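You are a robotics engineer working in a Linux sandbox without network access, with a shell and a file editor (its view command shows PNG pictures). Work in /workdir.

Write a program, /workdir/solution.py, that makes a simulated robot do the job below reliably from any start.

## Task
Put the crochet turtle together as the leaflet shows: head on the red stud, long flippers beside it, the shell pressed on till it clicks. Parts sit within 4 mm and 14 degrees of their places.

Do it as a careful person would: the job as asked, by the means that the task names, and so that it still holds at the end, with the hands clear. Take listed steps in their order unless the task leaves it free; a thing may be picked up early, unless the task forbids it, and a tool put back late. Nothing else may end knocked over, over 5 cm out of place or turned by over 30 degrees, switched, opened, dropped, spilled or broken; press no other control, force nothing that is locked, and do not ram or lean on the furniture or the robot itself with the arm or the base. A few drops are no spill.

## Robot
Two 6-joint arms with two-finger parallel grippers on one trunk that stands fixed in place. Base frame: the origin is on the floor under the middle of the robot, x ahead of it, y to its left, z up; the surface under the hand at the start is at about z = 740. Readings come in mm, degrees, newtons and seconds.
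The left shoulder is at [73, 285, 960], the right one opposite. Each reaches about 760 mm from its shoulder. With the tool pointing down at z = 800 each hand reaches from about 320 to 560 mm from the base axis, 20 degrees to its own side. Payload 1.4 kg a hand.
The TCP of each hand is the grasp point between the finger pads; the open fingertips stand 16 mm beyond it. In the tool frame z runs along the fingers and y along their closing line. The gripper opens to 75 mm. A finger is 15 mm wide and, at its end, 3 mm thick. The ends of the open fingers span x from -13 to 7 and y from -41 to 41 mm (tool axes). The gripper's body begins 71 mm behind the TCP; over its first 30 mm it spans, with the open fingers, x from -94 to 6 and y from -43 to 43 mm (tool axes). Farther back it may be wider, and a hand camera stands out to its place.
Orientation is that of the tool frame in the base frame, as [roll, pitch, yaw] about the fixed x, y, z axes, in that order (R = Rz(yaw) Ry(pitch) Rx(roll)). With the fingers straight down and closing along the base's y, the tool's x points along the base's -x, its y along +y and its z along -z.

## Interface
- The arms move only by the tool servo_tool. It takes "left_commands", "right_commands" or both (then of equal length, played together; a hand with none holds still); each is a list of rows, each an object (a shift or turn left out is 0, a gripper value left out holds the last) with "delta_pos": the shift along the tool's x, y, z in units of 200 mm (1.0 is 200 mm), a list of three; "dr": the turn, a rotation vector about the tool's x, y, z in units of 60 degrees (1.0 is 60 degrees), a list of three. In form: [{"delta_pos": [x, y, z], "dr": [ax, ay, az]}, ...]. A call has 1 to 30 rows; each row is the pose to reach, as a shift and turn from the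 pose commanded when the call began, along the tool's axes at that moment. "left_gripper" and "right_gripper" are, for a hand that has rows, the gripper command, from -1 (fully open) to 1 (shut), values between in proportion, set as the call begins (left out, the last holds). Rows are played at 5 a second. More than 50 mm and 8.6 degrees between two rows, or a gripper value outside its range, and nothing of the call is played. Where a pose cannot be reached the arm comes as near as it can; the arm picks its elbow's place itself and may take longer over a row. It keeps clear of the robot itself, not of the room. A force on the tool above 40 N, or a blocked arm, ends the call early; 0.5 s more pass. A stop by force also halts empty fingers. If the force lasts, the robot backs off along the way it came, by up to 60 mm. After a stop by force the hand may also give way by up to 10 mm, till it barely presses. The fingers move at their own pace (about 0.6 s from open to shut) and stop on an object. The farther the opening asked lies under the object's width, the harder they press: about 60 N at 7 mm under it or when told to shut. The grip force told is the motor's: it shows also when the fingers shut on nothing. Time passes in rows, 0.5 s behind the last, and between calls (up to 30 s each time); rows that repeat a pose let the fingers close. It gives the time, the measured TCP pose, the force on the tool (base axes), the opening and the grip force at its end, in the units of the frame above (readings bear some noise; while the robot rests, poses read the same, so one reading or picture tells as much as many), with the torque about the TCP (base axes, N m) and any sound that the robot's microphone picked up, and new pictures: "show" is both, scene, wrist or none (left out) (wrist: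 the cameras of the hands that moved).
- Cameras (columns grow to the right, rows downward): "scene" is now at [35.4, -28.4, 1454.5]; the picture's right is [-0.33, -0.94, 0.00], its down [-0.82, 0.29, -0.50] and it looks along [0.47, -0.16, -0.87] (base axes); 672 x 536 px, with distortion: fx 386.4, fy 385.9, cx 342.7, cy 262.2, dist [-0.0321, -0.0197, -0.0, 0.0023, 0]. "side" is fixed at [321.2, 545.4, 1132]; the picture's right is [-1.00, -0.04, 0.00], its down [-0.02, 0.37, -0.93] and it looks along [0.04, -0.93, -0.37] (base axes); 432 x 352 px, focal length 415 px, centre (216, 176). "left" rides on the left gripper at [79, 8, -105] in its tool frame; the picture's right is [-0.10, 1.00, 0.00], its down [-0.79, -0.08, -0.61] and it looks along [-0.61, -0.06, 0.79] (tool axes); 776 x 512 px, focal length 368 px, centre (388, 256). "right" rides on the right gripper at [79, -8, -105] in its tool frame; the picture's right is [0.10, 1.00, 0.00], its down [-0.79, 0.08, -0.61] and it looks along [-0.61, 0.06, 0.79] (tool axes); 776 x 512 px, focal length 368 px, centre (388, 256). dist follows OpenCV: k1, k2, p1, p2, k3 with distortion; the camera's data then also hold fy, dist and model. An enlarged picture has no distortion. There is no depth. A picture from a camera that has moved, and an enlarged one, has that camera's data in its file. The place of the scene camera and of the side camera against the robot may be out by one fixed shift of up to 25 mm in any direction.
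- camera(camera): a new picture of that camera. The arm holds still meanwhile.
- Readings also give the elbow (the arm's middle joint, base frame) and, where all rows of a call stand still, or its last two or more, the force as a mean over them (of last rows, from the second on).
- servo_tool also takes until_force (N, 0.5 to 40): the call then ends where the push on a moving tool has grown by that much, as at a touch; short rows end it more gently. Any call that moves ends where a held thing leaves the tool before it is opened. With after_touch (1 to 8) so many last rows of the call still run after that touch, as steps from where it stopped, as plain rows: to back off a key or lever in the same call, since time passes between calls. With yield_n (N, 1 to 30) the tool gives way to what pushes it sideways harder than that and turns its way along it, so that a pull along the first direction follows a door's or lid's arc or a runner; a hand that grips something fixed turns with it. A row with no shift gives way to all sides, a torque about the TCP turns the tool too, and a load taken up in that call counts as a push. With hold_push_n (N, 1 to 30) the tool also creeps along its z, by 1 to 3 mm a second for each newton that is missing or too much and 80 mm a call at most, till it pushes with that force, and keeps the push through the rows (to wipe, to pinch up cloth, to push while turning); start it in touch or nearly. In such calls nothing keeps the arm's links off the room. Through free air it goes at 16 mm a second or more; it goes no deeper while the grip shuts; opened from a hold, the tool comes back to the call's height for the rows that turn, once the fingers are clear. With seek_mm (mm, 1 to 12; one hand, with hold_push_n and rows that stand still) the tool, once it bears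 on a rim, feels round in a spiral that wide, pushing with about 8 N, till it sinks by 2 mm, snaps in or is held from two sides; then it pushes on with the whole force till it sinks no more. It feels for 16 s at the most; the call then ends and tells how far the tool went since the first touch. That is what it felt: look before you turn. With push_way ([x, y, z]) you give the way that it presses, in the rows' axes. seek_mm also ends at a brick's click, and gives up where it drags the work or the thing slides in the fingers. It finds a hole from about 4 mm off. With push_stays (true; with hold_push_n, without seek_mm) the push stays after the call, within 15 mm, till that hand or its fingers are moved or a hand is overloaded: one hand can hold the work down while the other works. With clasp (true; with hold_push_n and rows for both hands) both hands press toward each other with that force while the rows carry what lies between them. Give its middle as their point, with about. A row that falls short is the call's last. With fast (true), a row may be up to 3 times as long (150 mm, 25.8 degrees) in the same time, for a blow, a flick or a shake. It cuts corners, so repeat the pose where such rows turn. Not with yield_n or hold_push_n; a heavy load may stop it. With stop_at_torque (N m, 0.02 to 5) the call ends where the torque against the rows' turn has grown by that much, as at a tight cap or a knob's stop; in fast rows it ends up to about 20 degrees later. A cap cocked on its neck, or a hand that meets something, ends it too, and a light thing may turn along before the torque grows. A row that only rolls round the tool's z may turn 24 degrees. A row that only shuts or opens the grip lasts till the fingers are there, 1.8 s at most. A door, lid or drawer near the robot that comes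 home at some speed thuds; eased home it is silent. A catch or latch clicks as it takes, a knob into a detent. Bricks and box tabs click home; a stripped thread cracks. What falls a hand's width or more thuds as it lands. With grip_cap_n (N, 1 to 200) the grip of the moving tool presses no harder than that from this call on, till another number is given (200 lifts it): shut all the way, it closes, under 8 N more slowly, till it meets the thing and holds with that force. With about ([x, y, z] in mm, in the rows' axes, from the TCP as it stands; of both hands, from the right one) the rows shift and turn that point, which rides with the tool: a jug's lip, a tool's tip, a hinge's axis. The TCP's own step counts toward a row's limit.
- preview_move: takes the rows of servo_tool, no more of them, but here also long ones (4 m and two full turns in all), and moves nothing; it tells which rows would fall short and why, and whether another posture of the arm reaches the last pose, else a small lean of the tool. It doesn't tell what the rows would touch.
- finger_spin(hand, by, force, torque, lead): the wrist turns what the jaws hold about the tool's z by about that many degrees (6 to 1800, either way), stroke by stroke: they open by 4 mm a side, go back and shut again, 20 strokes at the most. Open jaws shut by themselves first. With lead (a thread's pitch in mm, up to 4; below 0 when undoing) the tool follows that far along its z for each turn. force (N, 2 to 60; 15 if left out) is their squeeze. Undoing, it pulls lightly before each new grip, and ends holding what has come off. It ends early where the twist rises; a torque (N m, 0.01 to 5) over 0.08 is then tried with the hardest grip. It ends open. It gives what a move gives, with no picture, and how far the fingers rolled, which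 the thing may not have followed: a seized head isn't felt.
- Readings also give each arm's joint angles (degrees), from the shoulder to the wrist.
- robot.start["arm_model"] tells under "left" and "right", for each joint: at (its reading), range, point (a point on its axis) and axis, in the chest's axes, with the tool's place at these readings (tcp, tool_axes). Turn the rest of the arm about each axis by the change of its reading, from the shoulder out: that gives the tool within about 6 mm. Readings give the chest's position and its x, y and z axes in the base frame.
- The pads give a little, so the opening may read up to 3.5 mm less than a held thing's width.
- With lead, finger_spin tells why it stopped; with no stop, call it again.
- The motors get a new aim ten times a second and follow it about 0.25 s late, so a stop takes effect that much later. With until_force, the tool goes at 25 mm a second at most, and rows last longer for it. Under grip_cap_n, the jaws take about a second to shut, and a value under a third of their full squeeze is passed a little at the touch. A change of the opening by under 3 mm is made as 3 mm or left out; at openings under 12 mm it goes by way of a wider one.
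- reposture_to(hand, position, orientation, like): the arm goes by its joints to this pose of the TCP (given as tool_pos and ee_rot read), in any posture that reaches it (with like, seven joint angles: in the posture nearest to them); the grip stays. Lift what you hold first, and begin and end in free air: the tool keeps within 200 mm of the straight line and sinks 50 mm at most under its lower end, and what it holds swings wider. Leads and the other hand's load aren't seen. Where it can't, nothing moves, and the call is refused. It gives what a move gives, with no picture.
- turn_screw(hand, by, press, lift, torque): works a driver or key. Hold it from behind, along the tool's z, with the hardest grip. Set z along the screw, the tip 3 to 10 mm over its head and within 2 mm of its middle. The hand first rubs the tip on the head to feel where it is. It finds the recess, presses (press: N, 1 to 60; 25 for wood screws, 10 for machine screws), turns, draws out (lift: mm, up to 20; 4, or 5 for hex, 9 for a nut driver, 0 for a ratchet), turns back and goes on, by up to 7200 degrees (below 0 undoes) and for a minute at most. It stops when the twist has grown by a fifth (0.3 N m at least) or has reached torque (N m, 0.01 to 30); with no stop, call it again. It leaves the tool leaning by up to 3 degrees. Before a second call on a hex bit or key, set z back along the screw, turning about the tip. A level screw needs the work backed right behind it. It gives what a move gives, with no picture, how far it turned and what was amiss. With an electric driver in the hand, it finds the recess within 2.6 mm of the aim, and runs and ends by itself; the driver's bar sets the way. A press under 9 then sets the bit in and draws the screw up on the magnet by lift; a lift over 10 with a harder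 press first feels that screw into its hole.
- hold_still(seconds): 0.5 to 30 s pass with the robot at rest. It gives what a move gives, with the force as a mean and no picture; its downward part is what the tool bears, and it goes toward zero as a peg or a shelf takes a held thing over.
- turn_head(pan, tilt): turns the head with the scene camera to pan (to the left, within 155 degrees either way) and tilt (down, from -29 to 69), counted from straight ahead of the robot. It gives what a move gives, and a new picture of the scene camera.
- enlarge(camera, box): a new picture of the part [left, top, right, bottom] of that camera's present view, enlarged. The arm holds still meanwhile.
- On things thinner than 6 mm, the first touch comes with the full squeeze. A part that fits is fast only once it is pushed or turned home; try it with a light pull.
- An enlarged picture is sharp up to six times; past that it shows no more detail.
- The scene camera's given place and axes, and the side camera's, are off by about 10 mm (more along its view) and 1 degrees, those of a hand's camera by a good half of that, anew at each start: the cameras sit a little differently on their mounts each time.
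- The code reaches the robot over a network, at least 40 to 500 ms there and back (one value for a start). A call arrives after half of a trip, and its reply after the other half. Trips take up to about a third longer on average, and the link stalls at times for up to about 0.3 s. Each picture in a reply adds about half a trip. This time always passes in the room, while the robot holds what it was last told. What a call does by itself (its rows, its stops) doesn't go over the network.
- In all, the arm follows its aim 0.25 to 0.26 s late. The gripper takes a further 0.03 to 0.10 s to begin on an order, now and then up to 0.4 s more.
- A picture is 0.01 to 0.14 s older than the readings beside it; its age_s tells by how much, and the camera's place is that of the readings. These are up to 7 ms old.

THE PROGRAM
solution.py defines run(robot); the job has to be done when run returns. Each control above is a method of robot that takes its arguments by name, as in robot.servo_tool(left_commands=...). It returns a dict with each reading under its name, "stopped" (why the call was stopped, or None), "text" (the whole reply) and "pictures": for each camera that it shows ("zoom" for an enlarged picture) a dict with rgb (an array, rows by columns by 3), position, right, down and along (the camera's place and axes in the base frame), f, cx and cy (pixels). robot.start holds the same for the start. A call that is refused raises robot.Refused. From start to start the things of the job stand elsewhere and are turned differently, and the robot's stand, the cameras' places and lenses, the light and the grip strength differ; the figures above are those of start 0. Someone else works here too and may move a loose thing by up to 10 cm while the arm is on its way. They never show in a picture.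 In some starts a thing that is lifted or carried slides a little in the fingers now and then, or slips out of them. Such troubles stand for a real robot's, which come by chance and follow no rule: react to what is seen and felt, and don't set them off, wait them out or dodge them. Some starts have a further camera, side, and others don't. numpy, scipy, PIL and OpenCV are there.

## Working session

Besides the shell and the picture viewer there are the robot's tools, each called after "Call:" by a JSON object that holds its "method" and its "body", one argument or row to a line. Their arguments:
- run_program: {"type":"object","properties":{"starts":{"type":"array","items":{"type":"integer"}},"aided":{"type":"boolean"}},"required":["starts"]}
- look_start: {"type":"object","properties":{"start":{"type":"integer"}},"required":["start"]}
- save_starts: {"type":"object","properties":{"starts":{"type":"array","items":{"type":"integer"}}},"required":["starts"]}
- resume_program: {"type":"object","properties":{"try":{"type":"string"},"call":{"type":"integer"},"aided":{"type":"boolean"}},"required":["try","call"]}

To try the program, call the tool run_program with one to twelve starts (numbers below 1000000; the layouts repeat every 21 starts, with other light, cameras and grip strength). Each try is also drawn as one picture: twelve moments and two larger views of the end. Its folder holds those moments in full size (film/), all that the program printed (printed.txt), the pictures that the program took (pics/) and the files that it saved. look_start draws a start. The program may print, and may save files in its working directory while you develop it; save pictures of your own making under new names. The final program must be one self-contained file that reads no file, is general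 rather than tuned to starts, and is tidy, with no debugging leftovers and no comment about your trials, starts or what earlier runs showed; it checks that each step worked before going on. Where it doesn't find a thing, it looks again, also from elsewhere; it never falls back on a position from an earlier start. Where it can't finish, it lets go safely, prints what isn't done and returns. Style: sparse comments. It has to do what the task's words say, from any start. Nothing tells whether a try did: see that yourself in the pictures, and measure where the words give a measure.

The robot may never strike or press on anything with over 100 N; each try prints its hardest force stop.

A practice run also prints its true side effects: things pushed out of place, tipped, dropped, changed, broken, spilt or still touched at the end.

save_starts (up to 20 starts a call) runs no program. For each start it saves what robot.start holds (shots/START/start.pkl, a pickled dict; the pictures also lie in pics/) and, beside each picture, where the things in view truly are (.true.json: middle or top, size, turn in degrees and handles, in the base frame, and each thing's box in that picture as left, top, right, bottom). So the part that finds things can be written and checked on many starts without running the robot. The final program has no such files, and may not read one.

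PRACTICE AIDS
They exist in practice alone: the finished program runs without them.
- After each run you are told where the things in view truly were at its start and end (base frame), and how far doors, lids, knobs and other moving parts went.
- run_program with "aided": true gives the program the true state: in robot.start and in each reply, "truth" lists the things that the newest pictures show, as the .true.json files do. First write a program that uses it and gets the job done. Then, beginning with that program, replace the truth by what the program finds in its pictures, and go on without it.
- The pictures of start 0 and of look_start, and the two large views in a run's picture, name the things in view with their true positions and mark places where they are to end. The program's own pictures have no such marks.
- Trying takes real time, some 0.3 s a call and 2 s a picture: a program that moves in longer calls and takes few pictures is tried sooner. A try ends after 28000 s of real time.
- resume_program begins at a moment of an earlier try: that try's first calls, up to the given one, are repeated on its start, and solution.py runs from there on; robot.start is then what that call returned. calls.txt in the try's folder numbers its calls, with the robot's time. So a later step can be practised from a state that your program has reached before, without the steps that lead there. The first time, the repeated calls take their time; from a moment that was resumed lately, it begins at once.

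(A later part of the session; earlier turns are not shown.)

View /workdir/v/sc0.jpg

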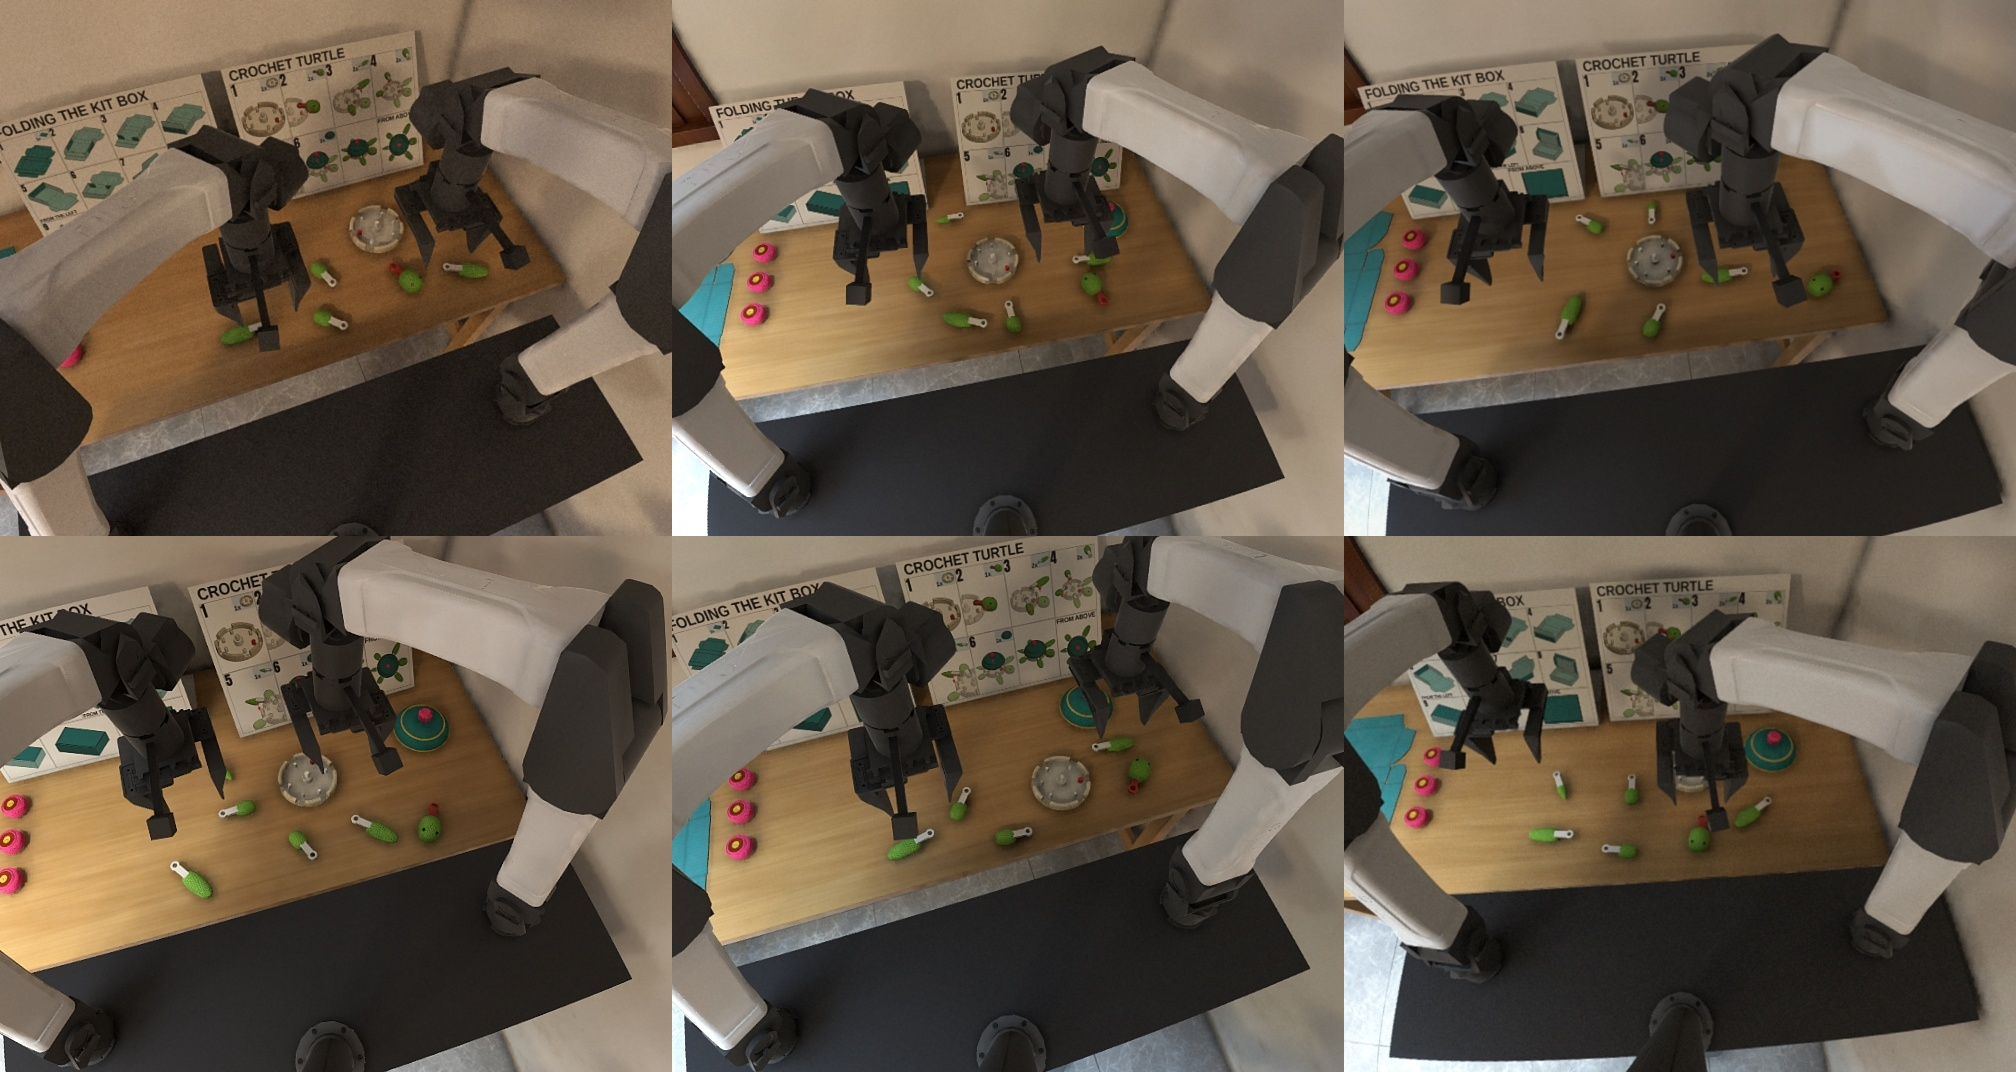

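View /workdir/v/sc6.jpg

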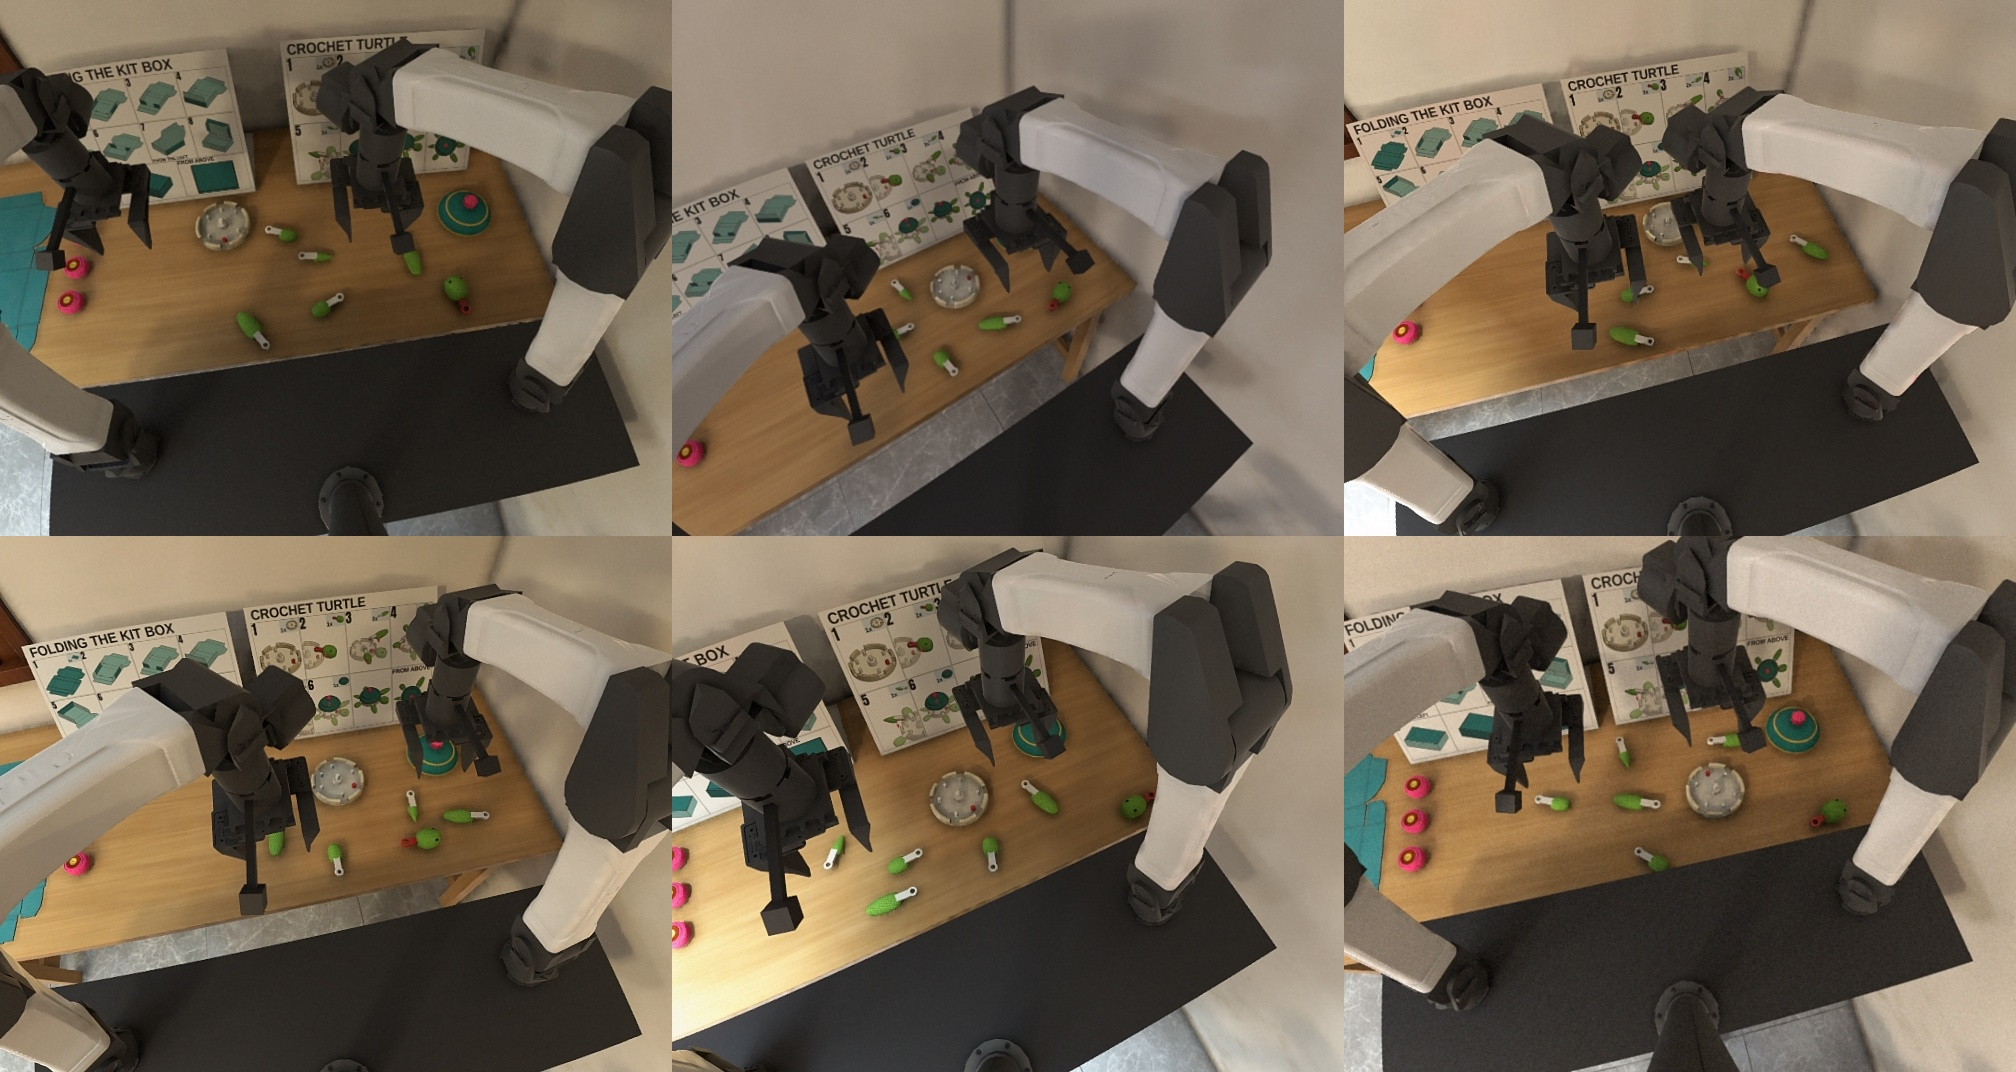

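```bash
cd /workdir && cat > solution.py <<'E'
import numpy as np, cv2, pickle
from scipy.spatial.transform import Rotation as Rot

def R_of(rpy): return Rot.from_euler('xyz', rpy, degrees=True).as_matrix()
def down(yaw): return R_of([180,0,180+yaw])

class Arm:
    def __init__(s, robot, h):
        s.r=robot; s.h=h
        s.p=np.array(robot.start[h+'_tool_pos']); s.R=R_of(robot.start[h+'_ee_rot'])
    def go(s,p,R,**kw):
        p=np.array(p,float)
        dp=s.R.T@(p-s.p); dr=Rot.from_matrix(s.R.T@R).as_rotvec(degrees=True)
        n=int(max(np.linalg.norm(dp)/35,np.linalg.norm(dr)/8))+1
        rows=[dict(delta_pos=list(dp*(i+1)/n/200),dr=list(dr*(i+1)/n/60)) for i in range(n)]
        rows+=[rows[-1]]*2
        o=s.r.servo_tool(**{s.h+'_commands':rows},**kw)
        s.p,s.R=p,R
        print(s.h,p,o['text'])
        return o

def run(robot):
    L=Arm(robot,'left'); R=Arm(robot,'right')
    L.go([250,380,1000],down(20))
    R.go([200,-400,1000],down(-20))
    o=robot.turn_head(pan=-10,tilt=45)
    p=o['pictures']['scene']
    def px(P,p):
        d=np.array(P)-p['position']; return np.array([p['cx']+p['f']*d@p['right']/(d@p['along']),p['cy']+p['f']*d@p['down']/(d@p['along'])])
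    c=px([678,-163,873],p)
    for dx in (-60,60):
        for dy in (-35,35):
            z=robot.enlarge(camera='scene',box=[int(c[0]+dx-65),int(c[1]+dy-50),int(c[0]+dx+65),int(c[1]+dy+50)])
    print(z['text'], {k:v for k,v in z['pictures']['zoom'].items() if k!='rgb'}, z['pictures']['zoom']['rgb'].shape)
    R.go([400,-79,860],down(0),show='wrist')
    z=robot.enlarge(camera='right',box=[238,50,538,300])
    print(z['text'], {k:v for k,v in z['pictures']['zoom'].items() if k!='rgb'}, z['pictures']['zoom']['rgb'].shape)
    o=R.go([450,-79,830],down(0),show='wrist')
    z=robot.enlarge(camera='right',box=[238,0,538,250])
    print(o['truth'])
    R.go([480,-351,900],down(0),show='wrist')
    z=robot.enlarge(camera='right',box=[238,50,538,300])
    R.go([300,-284,830],down(0),show='wrist')
    z=robot.enlarge(camera='right',box=[238,0,538,250])
    R.go([310,-176,830],down(0),show='wrist')
    z=robot.enlarge(camera='right',box=[238,0,538,250])
E
```

```text
(no output)
```

Call:
{"method": "run_program", "body": {
  "starts": [3],
  "aided": true
}}

```text
start 3: the program ran to its end; ended at 22 s after 17 calls; force stops 0; side effects: none; picture: runs/002_start3/film.png
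truly, at the start (base frame, mm): turtle belly middle [421.0, -79.0, 757.0], turned -28.0 degrees; turtle head middle [262.0, -284.0, 758.0], turned 148.0 degrees; turtle tail middle [496.0, 88.0, 748.0], turned -152.0 degrees; long flipper middle [277.0, 176.0, 749.0], turned -143.0 degrees; short flipper middle [391.0, 72.0, 750.0], turned -84.0 degrees; long flipper middle [280.0, -176.0, 749.0], turned -132.0 degrees; short flipper middle [284.0, -37.0, 750.0], turned 25.0 degrees; turtle shell middle [481.0, -351.0, 770.0], turned 179.0 degrees; leaflet middle [678.0, -163.0, 873.0], turned -85.0 degrees
truly, at the end (base frame, mm): turtle belly middle [421.0, -79.0, 757.0], turned -28.0 degrees; turtle head middle [262.0, -284.0, 758.0], turned 148.0 degrees; turtle tail middle [496.0, 88.0, 748.0], turned -152.0 degrees; long flipper middle [277.0, 176.0, 749.0], turned -143.0 degrees; short flipper middle [391.0, 72.0, 750.0], turned -84.0 degrees; long flipper middle [280.0, -176.0, 749.0], turned -132.0 degrees; short flipper middle [284.0, -37.0, 750.0], turned 25.0 degrees; turtle shell middle [481.0, -351.0, 770.0], turned 179.0 degrees; skein middle [365.0, 515.0, 753.0], turned -60.0 degrees; skein middle [445.0, 515.0, 753.0], turned -20.0 degrees; leaflet middle [678.0, -163.0, 873.0], turned -85.0 degrees; teal kit box right side middle [399.0, 610.0, 741.0], turned to 0.0 degrees (shut 90.0, open 0.0); skein middle [525.0, 515.0, 753.0], turned 20.0 degrees; teal kit box right back ear middle [491.0, 610.0, 741.0], turned to 0.0 degrees (shut 90.0, open 0.0)
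truly, parts that move: teal kit box right side turns from 90 (shut) to 0 (open) degrees: 0 at the start, 0 to 0 on the way, 0 at the end; teal kit box right back ear turns from 90 (shut) to 0 (open) degrees: 0 at the start, 0 to 0 on the way, 0 at the end
_ft_force: [-1.1, -1.0, -1.1]
left_mean force: [-0.67, -0.4, -0.58]
left_torque: [0.07, 0.01, 0.03]
left_opening: 75.0
left_finger_force: 0.0
left_joint angles: [-22.5, -4.8, 0.0, 104.7, 80.1, 90.2, -2.1]
left_elbow: [58.1, 299.1, 1222.8]
right_tool_pos: [481.0, -352.5, 901.8]
right_ee_rot: [-179.6, 0.3, 179.8]
right_ft_force: [-11.7, 2.0, -2.1]
right_mean force: [-4.36, 0.38, -0.58]
right_torque: [-0.04, -0.05, -0.06]
right_opening: 75.0
right_finger_force: 0.1
right_joint angles: [-6.3, 47.4, 0.0, 55.5, 76.7, 90.3, -6.1]
right_elbow: [273.1, -323.9, 1139.0]
right joints allow a turn about the tool's z of: [130.0, -110.0]
chest position: [-0.1, 0.1, 959.9]
chest axes: [[1.0, 0.0, 0.0], [0.0, 1.0, 0.0], [0.0, 0.0, 1.0]]
head pan, tilt: [-10.1, 45.0]
right [ 300. -284.  830.] time: 19.1
left_tool_pos: [249.5, 380.5, 1000.0]
left_ee_rot: [179.8, 0.1, -159.6]
left_ft_force: [-1.1, -0.1, -0.3]
left_mean force: [-0.73, -0.45, -0.43]
left_torque: [0.04, 0.0, 0.02]
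left_opening: 75.0
left_finger_force: 0.0
left_joint angles: [-22.4, -4.8, 0.0, 104.6, 80.1, 90.2, -2.1]
left_elbow: [58.1, 299.1, 1222.8]
right_tool_pos: [300.2, -286.2, 828.1]
right_ee_rot: [-179.8, -0.2, -179.8]
right_ft_force: [1.2, 0.2, -0.6]
right_mean force: [2.83, -0.39, -0.32]
right_torque: [0.0, 0.04, 0.04]
right_opening: 75.0
right_finger_force: 0.0
right_joint angles: [2.9, 13.5, 0.0, 126.3, 40.5, 90.2, 2.7]
right_elbow: [140.9, -296.0, 1217.1]
right joints allow a turn about the tool's z of: [120.0, -130.0]
chest position: [-0.1, 0.1, 959.9]
chest axes: [[1.0, 0.0, 0.0], [0.0, 1.0, 0.0], [0.0, 0.0, 1.0]]
head pan, tilt: [-10.1, 45.0]
right [ 310. -176.  830.] time: 21.2
left_tool_pos: [249.6, 380.5, 1000.0]
left_ee_rot: [179.8, 0.1, -159.6]
left_ft_force: [-0.6, -1.0, -0.5]
left_mean force: [-0.97, -0.72, -0.55]
left_torque: [0.04, -0.03, 0.01]
left_opening: 75.0
left_finger_force: 0.0
left_joint angles: [-22.4, -4.8, 0.0, 104.6, 80.1, 90.2, -2.1]
left_elbow: [58.1, 299.1, 1222.8]
right_tool_pos: [310.1, -176.0, 830.0]
right_ee_rot: [179.7, 0.4, -179.9]
right_ft_force: [-1.2, -0.3, 0.5]
right_mean force: [-2.67, -1.53, -0.1]
right_torque: [0.01, -0.02, 0.0]
right_opening: 75.0
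right_finger_force: 0.0
right_joint angles: [22.8, 19.1, 0.0, 118.0, 42.4, 89.8, 22.7]
right_elbow: [157.9, -259.1, 1209.0]
right joints allow a turn about the tool's z of: [100.0, -150.0]
chest position: [-0.1, 0.1, 959.9]
chest axes: [[1.0, 0.0, 0.0], [0.0, 1.0, 0.0], [0.0, 0.0, 1.0]]
head pan, tilt: [-10.1, 45.0]
```

```bash
cd /workdir && ls runs/002_start3 runs/002_start3/pics; cat runs/002_start3/calls.txt; grep -v -E '^(left_|right_|chest|head)' runs/002_start3/printed.txt
```

```text
runs/002_start3:
calls.txt
film
film.png
pics
printed.txt
solution.py

runs/002_start3/pics:
000_left.json
000_left.png
000_right.json
000_right.png
000_scene.json
000_scene.png
000_side.json
000_side.png
004_scene.json
004_scene.png
005_zoom.json
005_zoom.png
006_zoom.json
006_zoom.png
007_zoom.json
007_zoom.png
008_zoom.json
008_zoom.png
009_right.json
009_right.png
010_zoom.json
010_zoom.png
011_right.json
011_right.png
013_zoom.json
013_zoom.png
014_right.json
014_right.png
015_zoom.json
015_zoom.png
016_right.json
016_right.png
018_zoom.json
018_zoom.png
019_right.json
019_right.png
020_zoom.json
020_zoom.png
1 2.9 s servo_tool
2 5.7 s servo_tool
3 7.1 s turn_head
4 7.3 s enlarge
5 7.5 s enlarge
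6 7.8 s enlarge
7 8.0 s enlarge
8 11.5 s servo_tool
9 11.8 s enlarge
10 13.3 s servo_tool
11 13.5 s enlarge
12 16.5 s servo_tool
13 16.7 s enlarge
14 19.1 s servo_tool
15 19.3 s enlarge
16 21.2 s servo_tool
17 21.4 s enlarge
left [ 250.  380. 1000.] time: 2.9
left joints allow a turn about the tool's z of: [120.0, -130.0]
right [ 200. -400. 1000.] time: 5.7
right joints allow a turn about the tool's z of: [140.0, -110.0]
5.15 times; it has an f, cx and cy of its own {'position': array([  62.1,  -19.2, 1480.8]), 'right': array([-0.175 , -0.9846,  0.    ]), 'down': array([-0.6956,  0.1236, -0.7077]), 'along': array([ 0.6968, -0.1238, -0.7065]), 'f': 1995.6, 'cx': -48.0, 'cy': 124.8, 'age_s': 0.045} (538, 672, 3)
right [400. -79. 860.] time: 11.5
right joints allow a turn about the tool's z of: [90.0, -150.0]
2.05 times; it has an f, cx and cy of its own {'position': array([321.5, -87.9, 965.8]), 'right': array([-0.1013,  0.9948,  0.0024]), 'down': array([0.7831, 0.0782, 0.617 ]), 'along': array([ 0.6137,  0.0644, -0.7869]), 'f': 753.4, 'cx': 388.0, 'cy': 421.9, 'age_s': 0.023} (512, 776, 3)
right [450. -79. 830.] time: 13.3
right joints allow a turn about the tool's z of: [90.0, -150.0]
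[{'name': 'turtle belly', 'centre': [421.0, -79.0, 757.0], 'size': [120.0, 120.0, 35.0], 'yaw': -28.0, 'tilt': 0, 'foot_top_z': [740.0, 775.0]}, {'name': 'turtle head', 'centre': [262.0, -284.0, 758.0], 'size': [83.0, 42.0, 37.0], 'yaw': 148.0, 'tilt': 0, 'foot_top_z': [740.0, 777.0]}, {'name': 'turtle tail', 'centre': [496.0, 88.0, 748.0], 'size': [74.0, 21.0, 17.0], 'yaw': -152.0, 'tilt': 0, 'foot_top_z': [740.0, 757.0]}, {'name': 'long flipper', 'centre': [277.0, 176.0, 749.0], 'size': [98.0, 32.0, 19.0], 'yaw': -143.0, 'tilt': 0, 'foot_top_z': [740.0, 759.0]}, {'name': 'short flipper', 'centre': [391.0, 72.0, 750.0], 'size': [72.0, 30.0, 20.0], 'yaw': -84.0, 'tilt': 0, 'foot_top_z': [740.0, 760.0]}, {'name': 'long flipper', 'centre': [280.0, -176.0, 749.0], 'size': [98.0, 32.0, 19.0], 'yaw': -132.0, 'tilt': 0, 'foot_top_z': [740.0, 759.0]}, {'name': 'short flipper', 'centre': [284.0, -37.0, 750.0], 'size': [72.0, 30.0, 20.0], 'yaw': 25.0, 'tilt': 0, 'foot_top_z': [740.0, 760.0]}, {'name': 'turtle shell', 'centre': [481.0, -351.0, 770.0], 'size': [122.0, 119.0, 60.0], 'yaw': 179.0, 'tilt': 0, 'foot_top_z': [740.0, 800.0]}, {'name': 'leaflet', 'centre': [678.0, -163.0, 873.0], 'size': [420.0, 193.0, 265.0], 'yaw': -85.0, 'tilt': 0, 'foot_top_z': [740.0, 1005.0]}, {'name': 'skein', 'centre': [365.0, 515.0, 753.0], 'size': [48.0, 47.0, 27.0], 'yaw': -60.0, 'tilt': 0, 'foot_top_z': [740.0, 767.0]}, {'name': 'skein', 'centre': [445.0, 515.0, 753.0], 'size': [48.0, 47.0, 27.0], 'yaw': -20.0, 'tilt': 0, 'foot_top_z': [740.0, 767.0]}, {'name': 'teal kit box right side', 'centre': [399.0, 610.0, 741.0], 'moves': 'turns', 'axis': [-1.0, 0.0, 0.0], 'pivot': [399.0, 633.0, 741.0], 'now': 0.0, 'shut_open': [90.0, 0.0]}, {'name': 'skein', 'centre': [525.0, 515.0, 753.0], 'size': [48.0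, 47.0, 27.0], 'yaw': 20.0, 'tilt': 0, 'foot_top_z': [740.0, 767.0]}, {'name': 'teal kit box right back ear', 'centre': [491.0, 610.0, 741.0], 'handles': [[511.0, 614.0, 741.0]], 'moves': 'turns', 'axis': [0.0, -1.0, 0.0], 'pivot': [464.0, 609.0, 741.0], 'now': 0.0, 'shut_open': [90.0, 0.0]}]
right [ 480. -351.  900.] time: 16.5
right joints allow a turn about the tool's z of: [130.0, -110.0]
right [ 300. -284.  830.] time: 19.1
right joints allow a turn about the tool's z of: [120.0, -130.0]
right [ 310. -176.  830.] time: 21.2
right joints allow a turn about the tool's z of: [100.0, -150.0]
```

View /workdir/runs/002_start3/film.png

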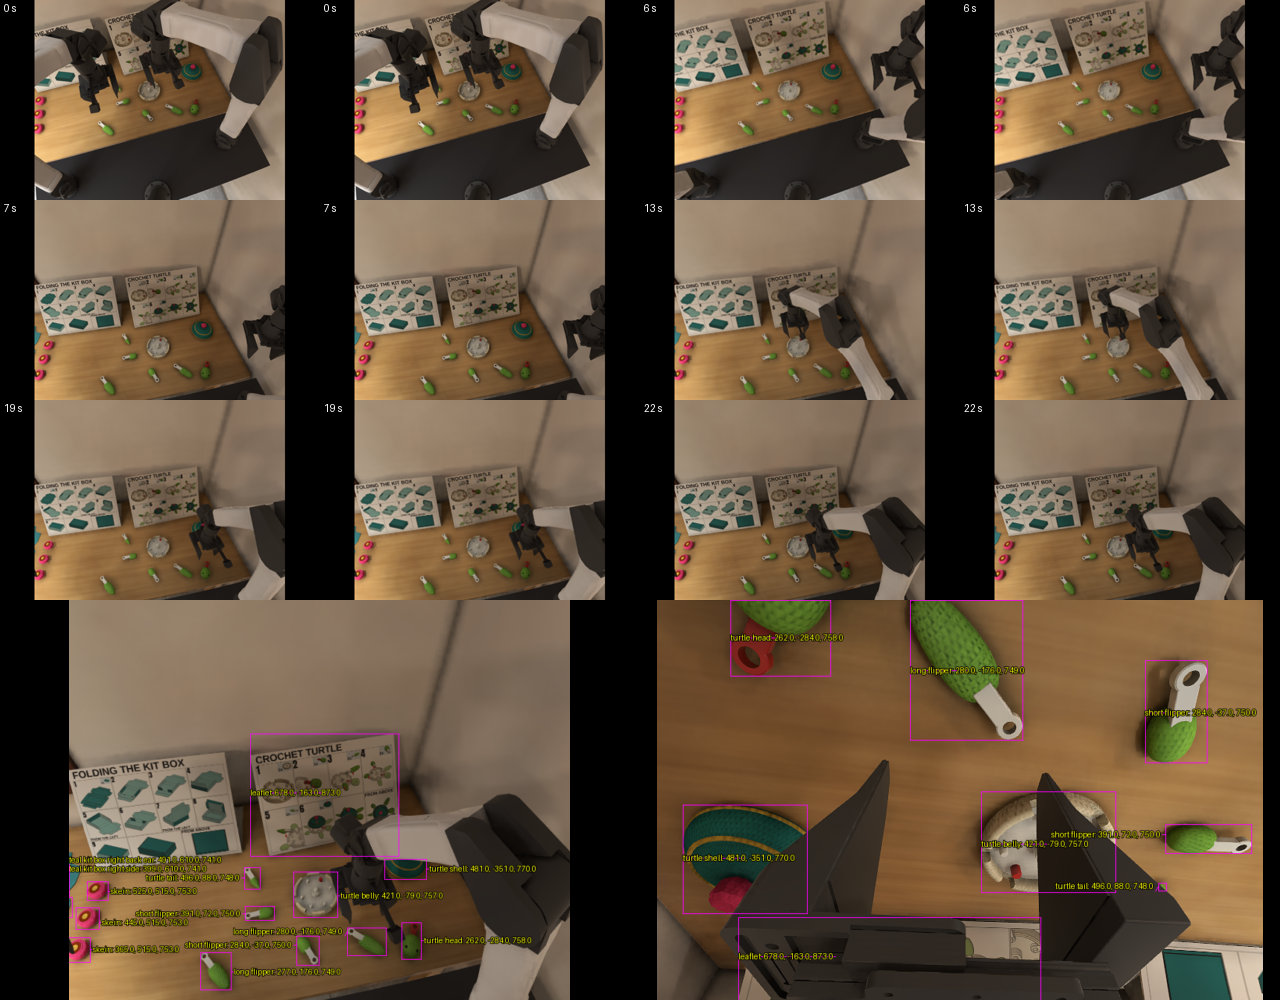

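```bash
cd /workdir && python3 -c "
import cv2,numpy as np
r=lambda n:cv2.imread(f'runs/002_start3/pics/{n}.png')
cv2.imwrite('v/leaf.jpg',np.vstack([np.hstack([r('005_zoom'),r('007_zoom')]),np.hstack([r('006_zoom'),r('008_zoom')])]))
cv2.imwrite('v/parts.jpg',np.vstack([np.hstack([r('010_zoom'),r('013_zoom')]),np.hstack([r('015_zoom'),r('018_zoom')]),np.hstack([r('020_zoom'),r('011_right')])]))
"
```

```text
(no output)
```

View /workdir/v/leaf.jpg

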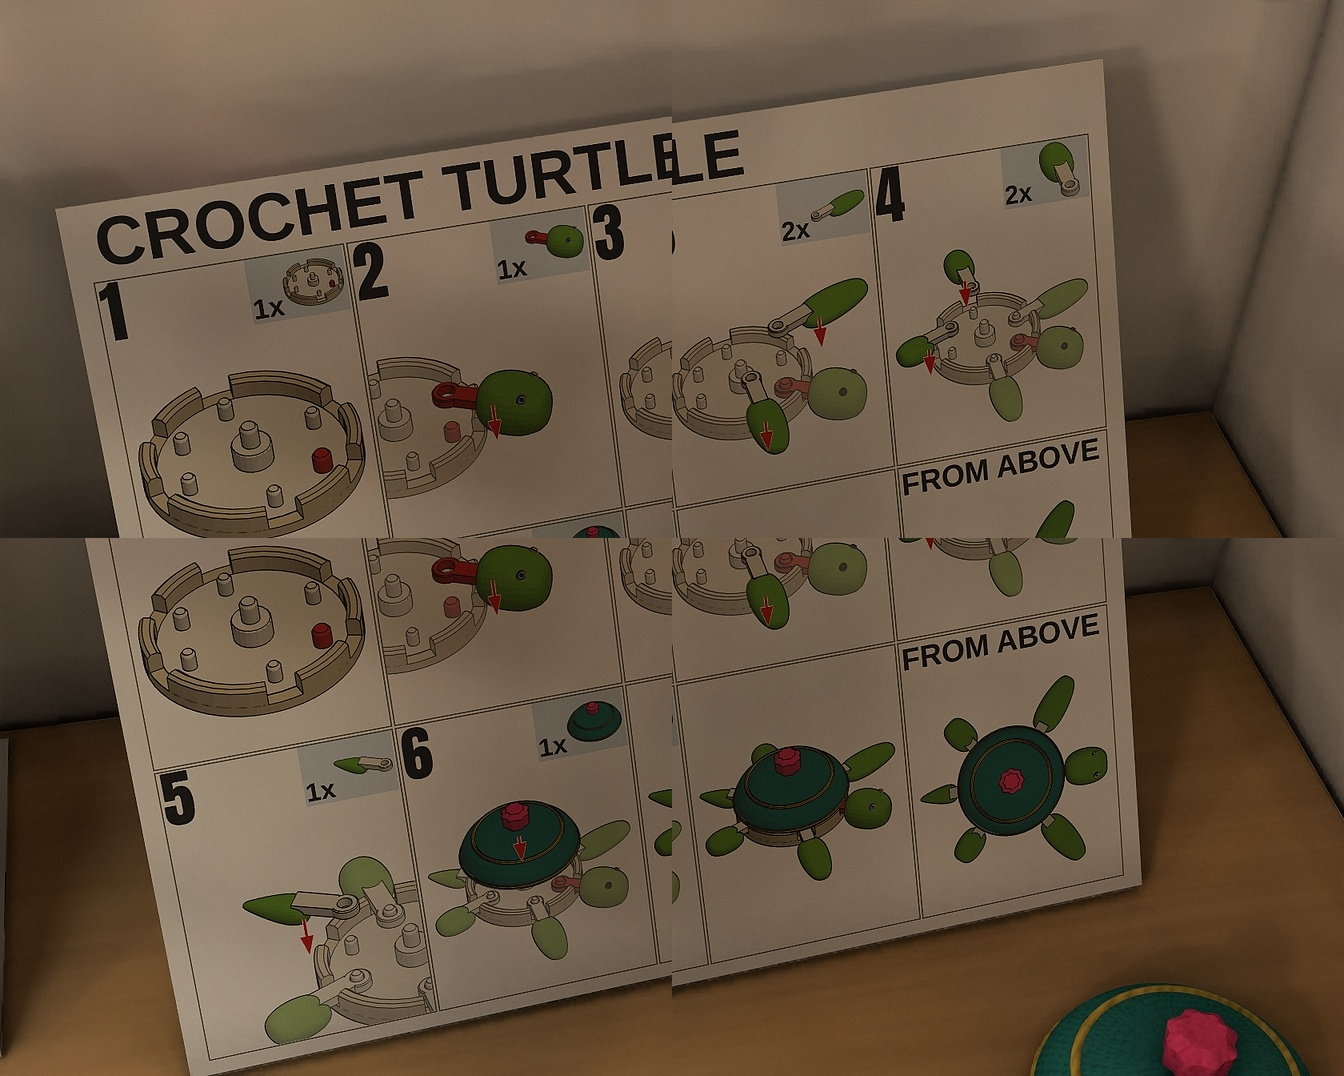

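View /workdir/v/parts.jpg

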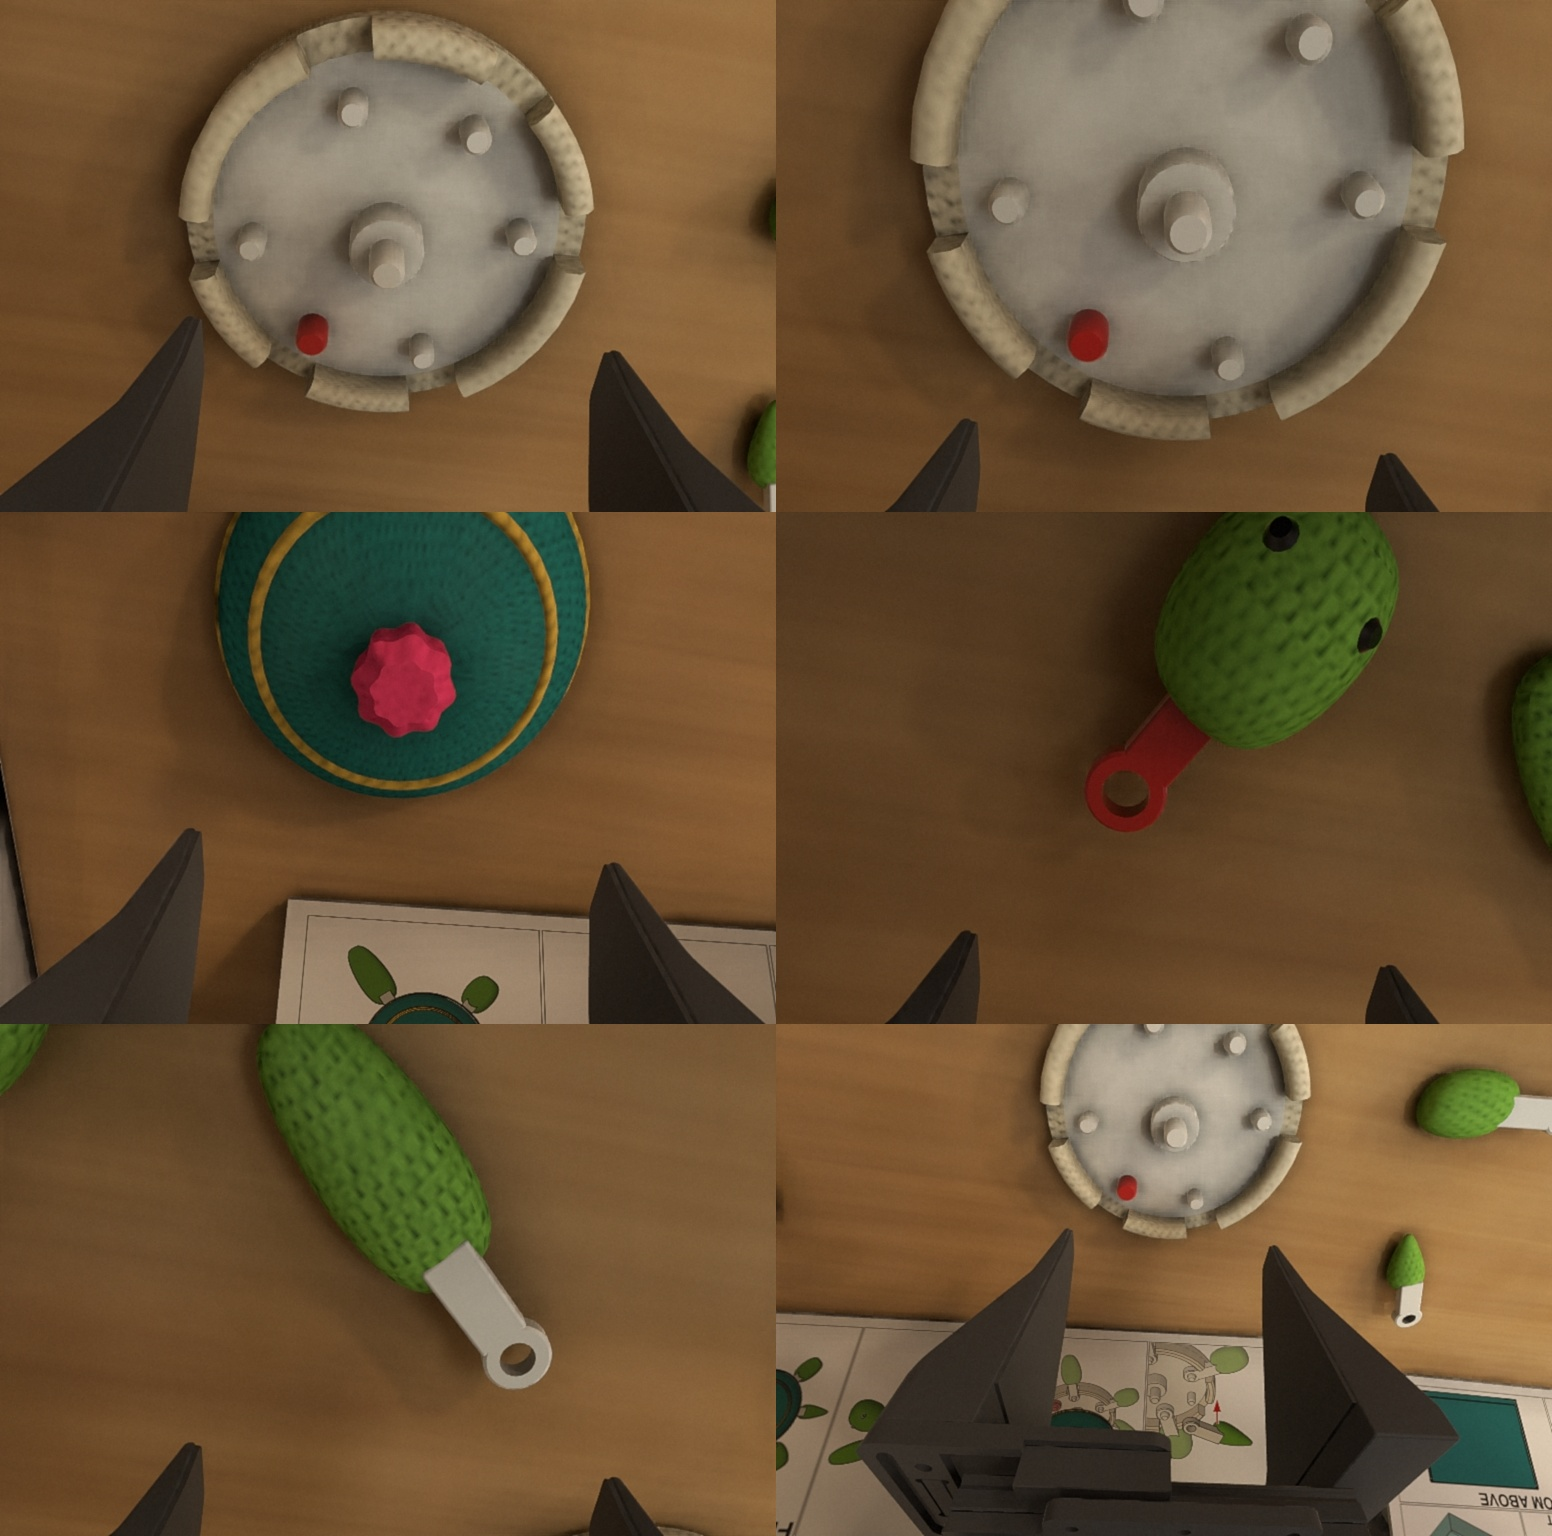

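```bash
mkdir -p /workdir/dev && cd /workdir && cat > dev/rec.py <<'E'

import pickle as _pk
class Recorder:
    def __init__(s, robot):
        s._r = robot; s.start = robot.start; s.Refused = robot.Refused; s.n = 0
        s.f = open('log.pkl', 'wb'); s.put('start', {}, robot.start)
    def put(s, name, kw, o):
        d = dict(o); d['pictures'] = {}
        for c, p in (o.get('pictures') or {}).items():
            q = dict(p); q['jpg'] = cv2.imencode('.jpg', q.pop('rgb')[..., ::-1], [1, 97])[1]; d['pictures'][c] = q
        _pk.dump((s.n, name, kw, d), s.f); s.f.flush(); s.n += 1
    def __getattr__(s, name):
        def call(**kw):
            o = getattr(s._r, name)(**kw); s.put(name, kw, o); return o
        return call
_run = run
def run(robot):
    _run(Recorder(robot))
E
cat > dev/x0.py <<'E'
import numpy as np, cv2
from scipy.spatial.transform import Rotation as Rot
def R_of(rpy): return Rot.from_euler('xyz', rpy, degrees=True).as_matrix()
def down(yaw,pitch=0): return R_of([180,0,180+yaw])@R_of([0,pitch,0])
def px(P,p):
    d=np.array(P)-p['position']; return np.array([p['cx']+p['f']*d@p['right']/(d@p['along']),p['cy']+p['f']*d@p['down']/(d@p['along'])])
class Arm:
    def __init__(s, robot, h):
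        s.r=robot; s.h=h; s.take(robot.start)
    def take(s,o):
        s.o=o; s.p=np.array(o[s.h+'_tool_pos']); s.R=R_of(o[s.h+'_ee_rot'])
    def go(s,p,R,v=35,grip=None,**kw):
        p=np.array(p,float)
        dp=s.R.T@(p-s.p); dr=Rot.from_matrix(s.R.T@R).as_rotvec(degrees=True)
        n=min(28,int(max(np.linalg.norm(dp)/v,np.linalg.norm(dr)/8))+1)
        rows=[dict(delta_pos=list(dp*(i+1)/n/200),dr=list(dr*(i+1)/n/60)) for i in range(n)]
        rows+=[rows[-1]]*2
        if grip is not None: kw[s.h+'_gripper']=1-2*grip/75
        o=s.r.servo_tool(**{s.h+'_commands':rows},**kw)
        s.take(o)
        print(s.h,p.round(1),'err',(s.p-p).round(1),Rot.from_matrix(s.R@R.T).as_rotvec(degrees=True).round(1),o[s.h+'_joint angles'],o['stopped'])
        return o
    def cam(s):
        sg=1 if s.h=='left' else -1
        return dict(position=s.p+s.R@[79,8*sg,-105],right=s.R@[-.1*sg,.995,0],down=s.R@[-.787,-.079*sg,-.612],along=s.R@[-.609,-.061*sg,.791],f=368,cx=388,cy=256)
    def zoom(s,P,r):
        p=s.cam(); c=px(P,p); d=(np.array(P)-p['position'])@p['along']; h=min(256,368*r/d); w=h*776/512
        c=[np.clip(c[0],w,776-w),np.clip(c[1],h,512-h)]
        return s.r.enlarge(camera=s.h,box=[int(c[0]-w),int(c[1]-h),int(c[0]+w),int(c[1]+h)])
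E
cat > dev/e1.py <<'E'
def run(robot):
    L=Arm(robot,'left'); R=Arm(robot,'right')
    L.go([250,380,1000],down(20))
    T=[t for t in robot.turn_head(pan=-10,tilt=58)['truth']]
    B=np.array([421,-79,750.])
    def u(a): return np.array([np.cos(np.radians(a)),np.sin(np.radians(a)),0])
    for yaw,d,z,pitch in [(0,0,850,0),(0,-60,830,0),(45,20,850,0),(90,20,850,0),(135,40,850,0),(135,-40,820,0),(90,-70,820,0),(45,40,870,0),(-30,20,850,0),(-70,20,850,0),(-70,-60,820,0),(0,-110,810,-25),(0,20,850,0),(0,20,900,0),(0,20,850,0)]:
        R.go([*(B+d*u(yaw))[:2],z],down(yaw,pitch))
        R.zoom(B,80)
    for P,a in [([262,-284,755],148),([280,-176,750],-132),([284,-37,750],25),([481,-351,770],0)]:
        P=np.array(P,float)
        for yaw,d,z in [(-70,0,830),(0,10,830),(70,0,830),(70,-60,810),(110,20,830)]:
            if P[2]>760: z+=40; d-=20
            R.go([*(P+d*u(yaw))[:2],z],down(yaw))
            R.zoom(P,60 if P[2]<760 else 80)
    R.go([250,-380,1000],down(0))
    P=np.array([496,88,748.])
    for yaw,d,z in [(-90,0,830),(-30,0,830),(30,0,830),(30,-60,810)]:
        L.go([*(P+d*u(yaw))[:2],z],down(yaw))
        L.zoom(P,55)
    L.go([200,330,1100],down(20))
    s=robot.start['pictures']['side']
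    for P,r in [([421,-79,757],90),([262,-284,758],70),([496,88,748],60),([277,176,749],70),([284,-37,750],60),([481,-351,770],90)]:
        c=px(P,s); w=s['f']*r/((P-s['position'])@s['along']); h=w*.8
        try: robot.enlarge(camera='side',box=[int(c[0]-w),int(c[1]-h),int(c[0]+w),int(c[1]+h)])
        except robot.Refused as e: print(e)
E
cat dev/x0.py dev/e1.py dev/rec.py > solution.py
```

```text
(no output)
```

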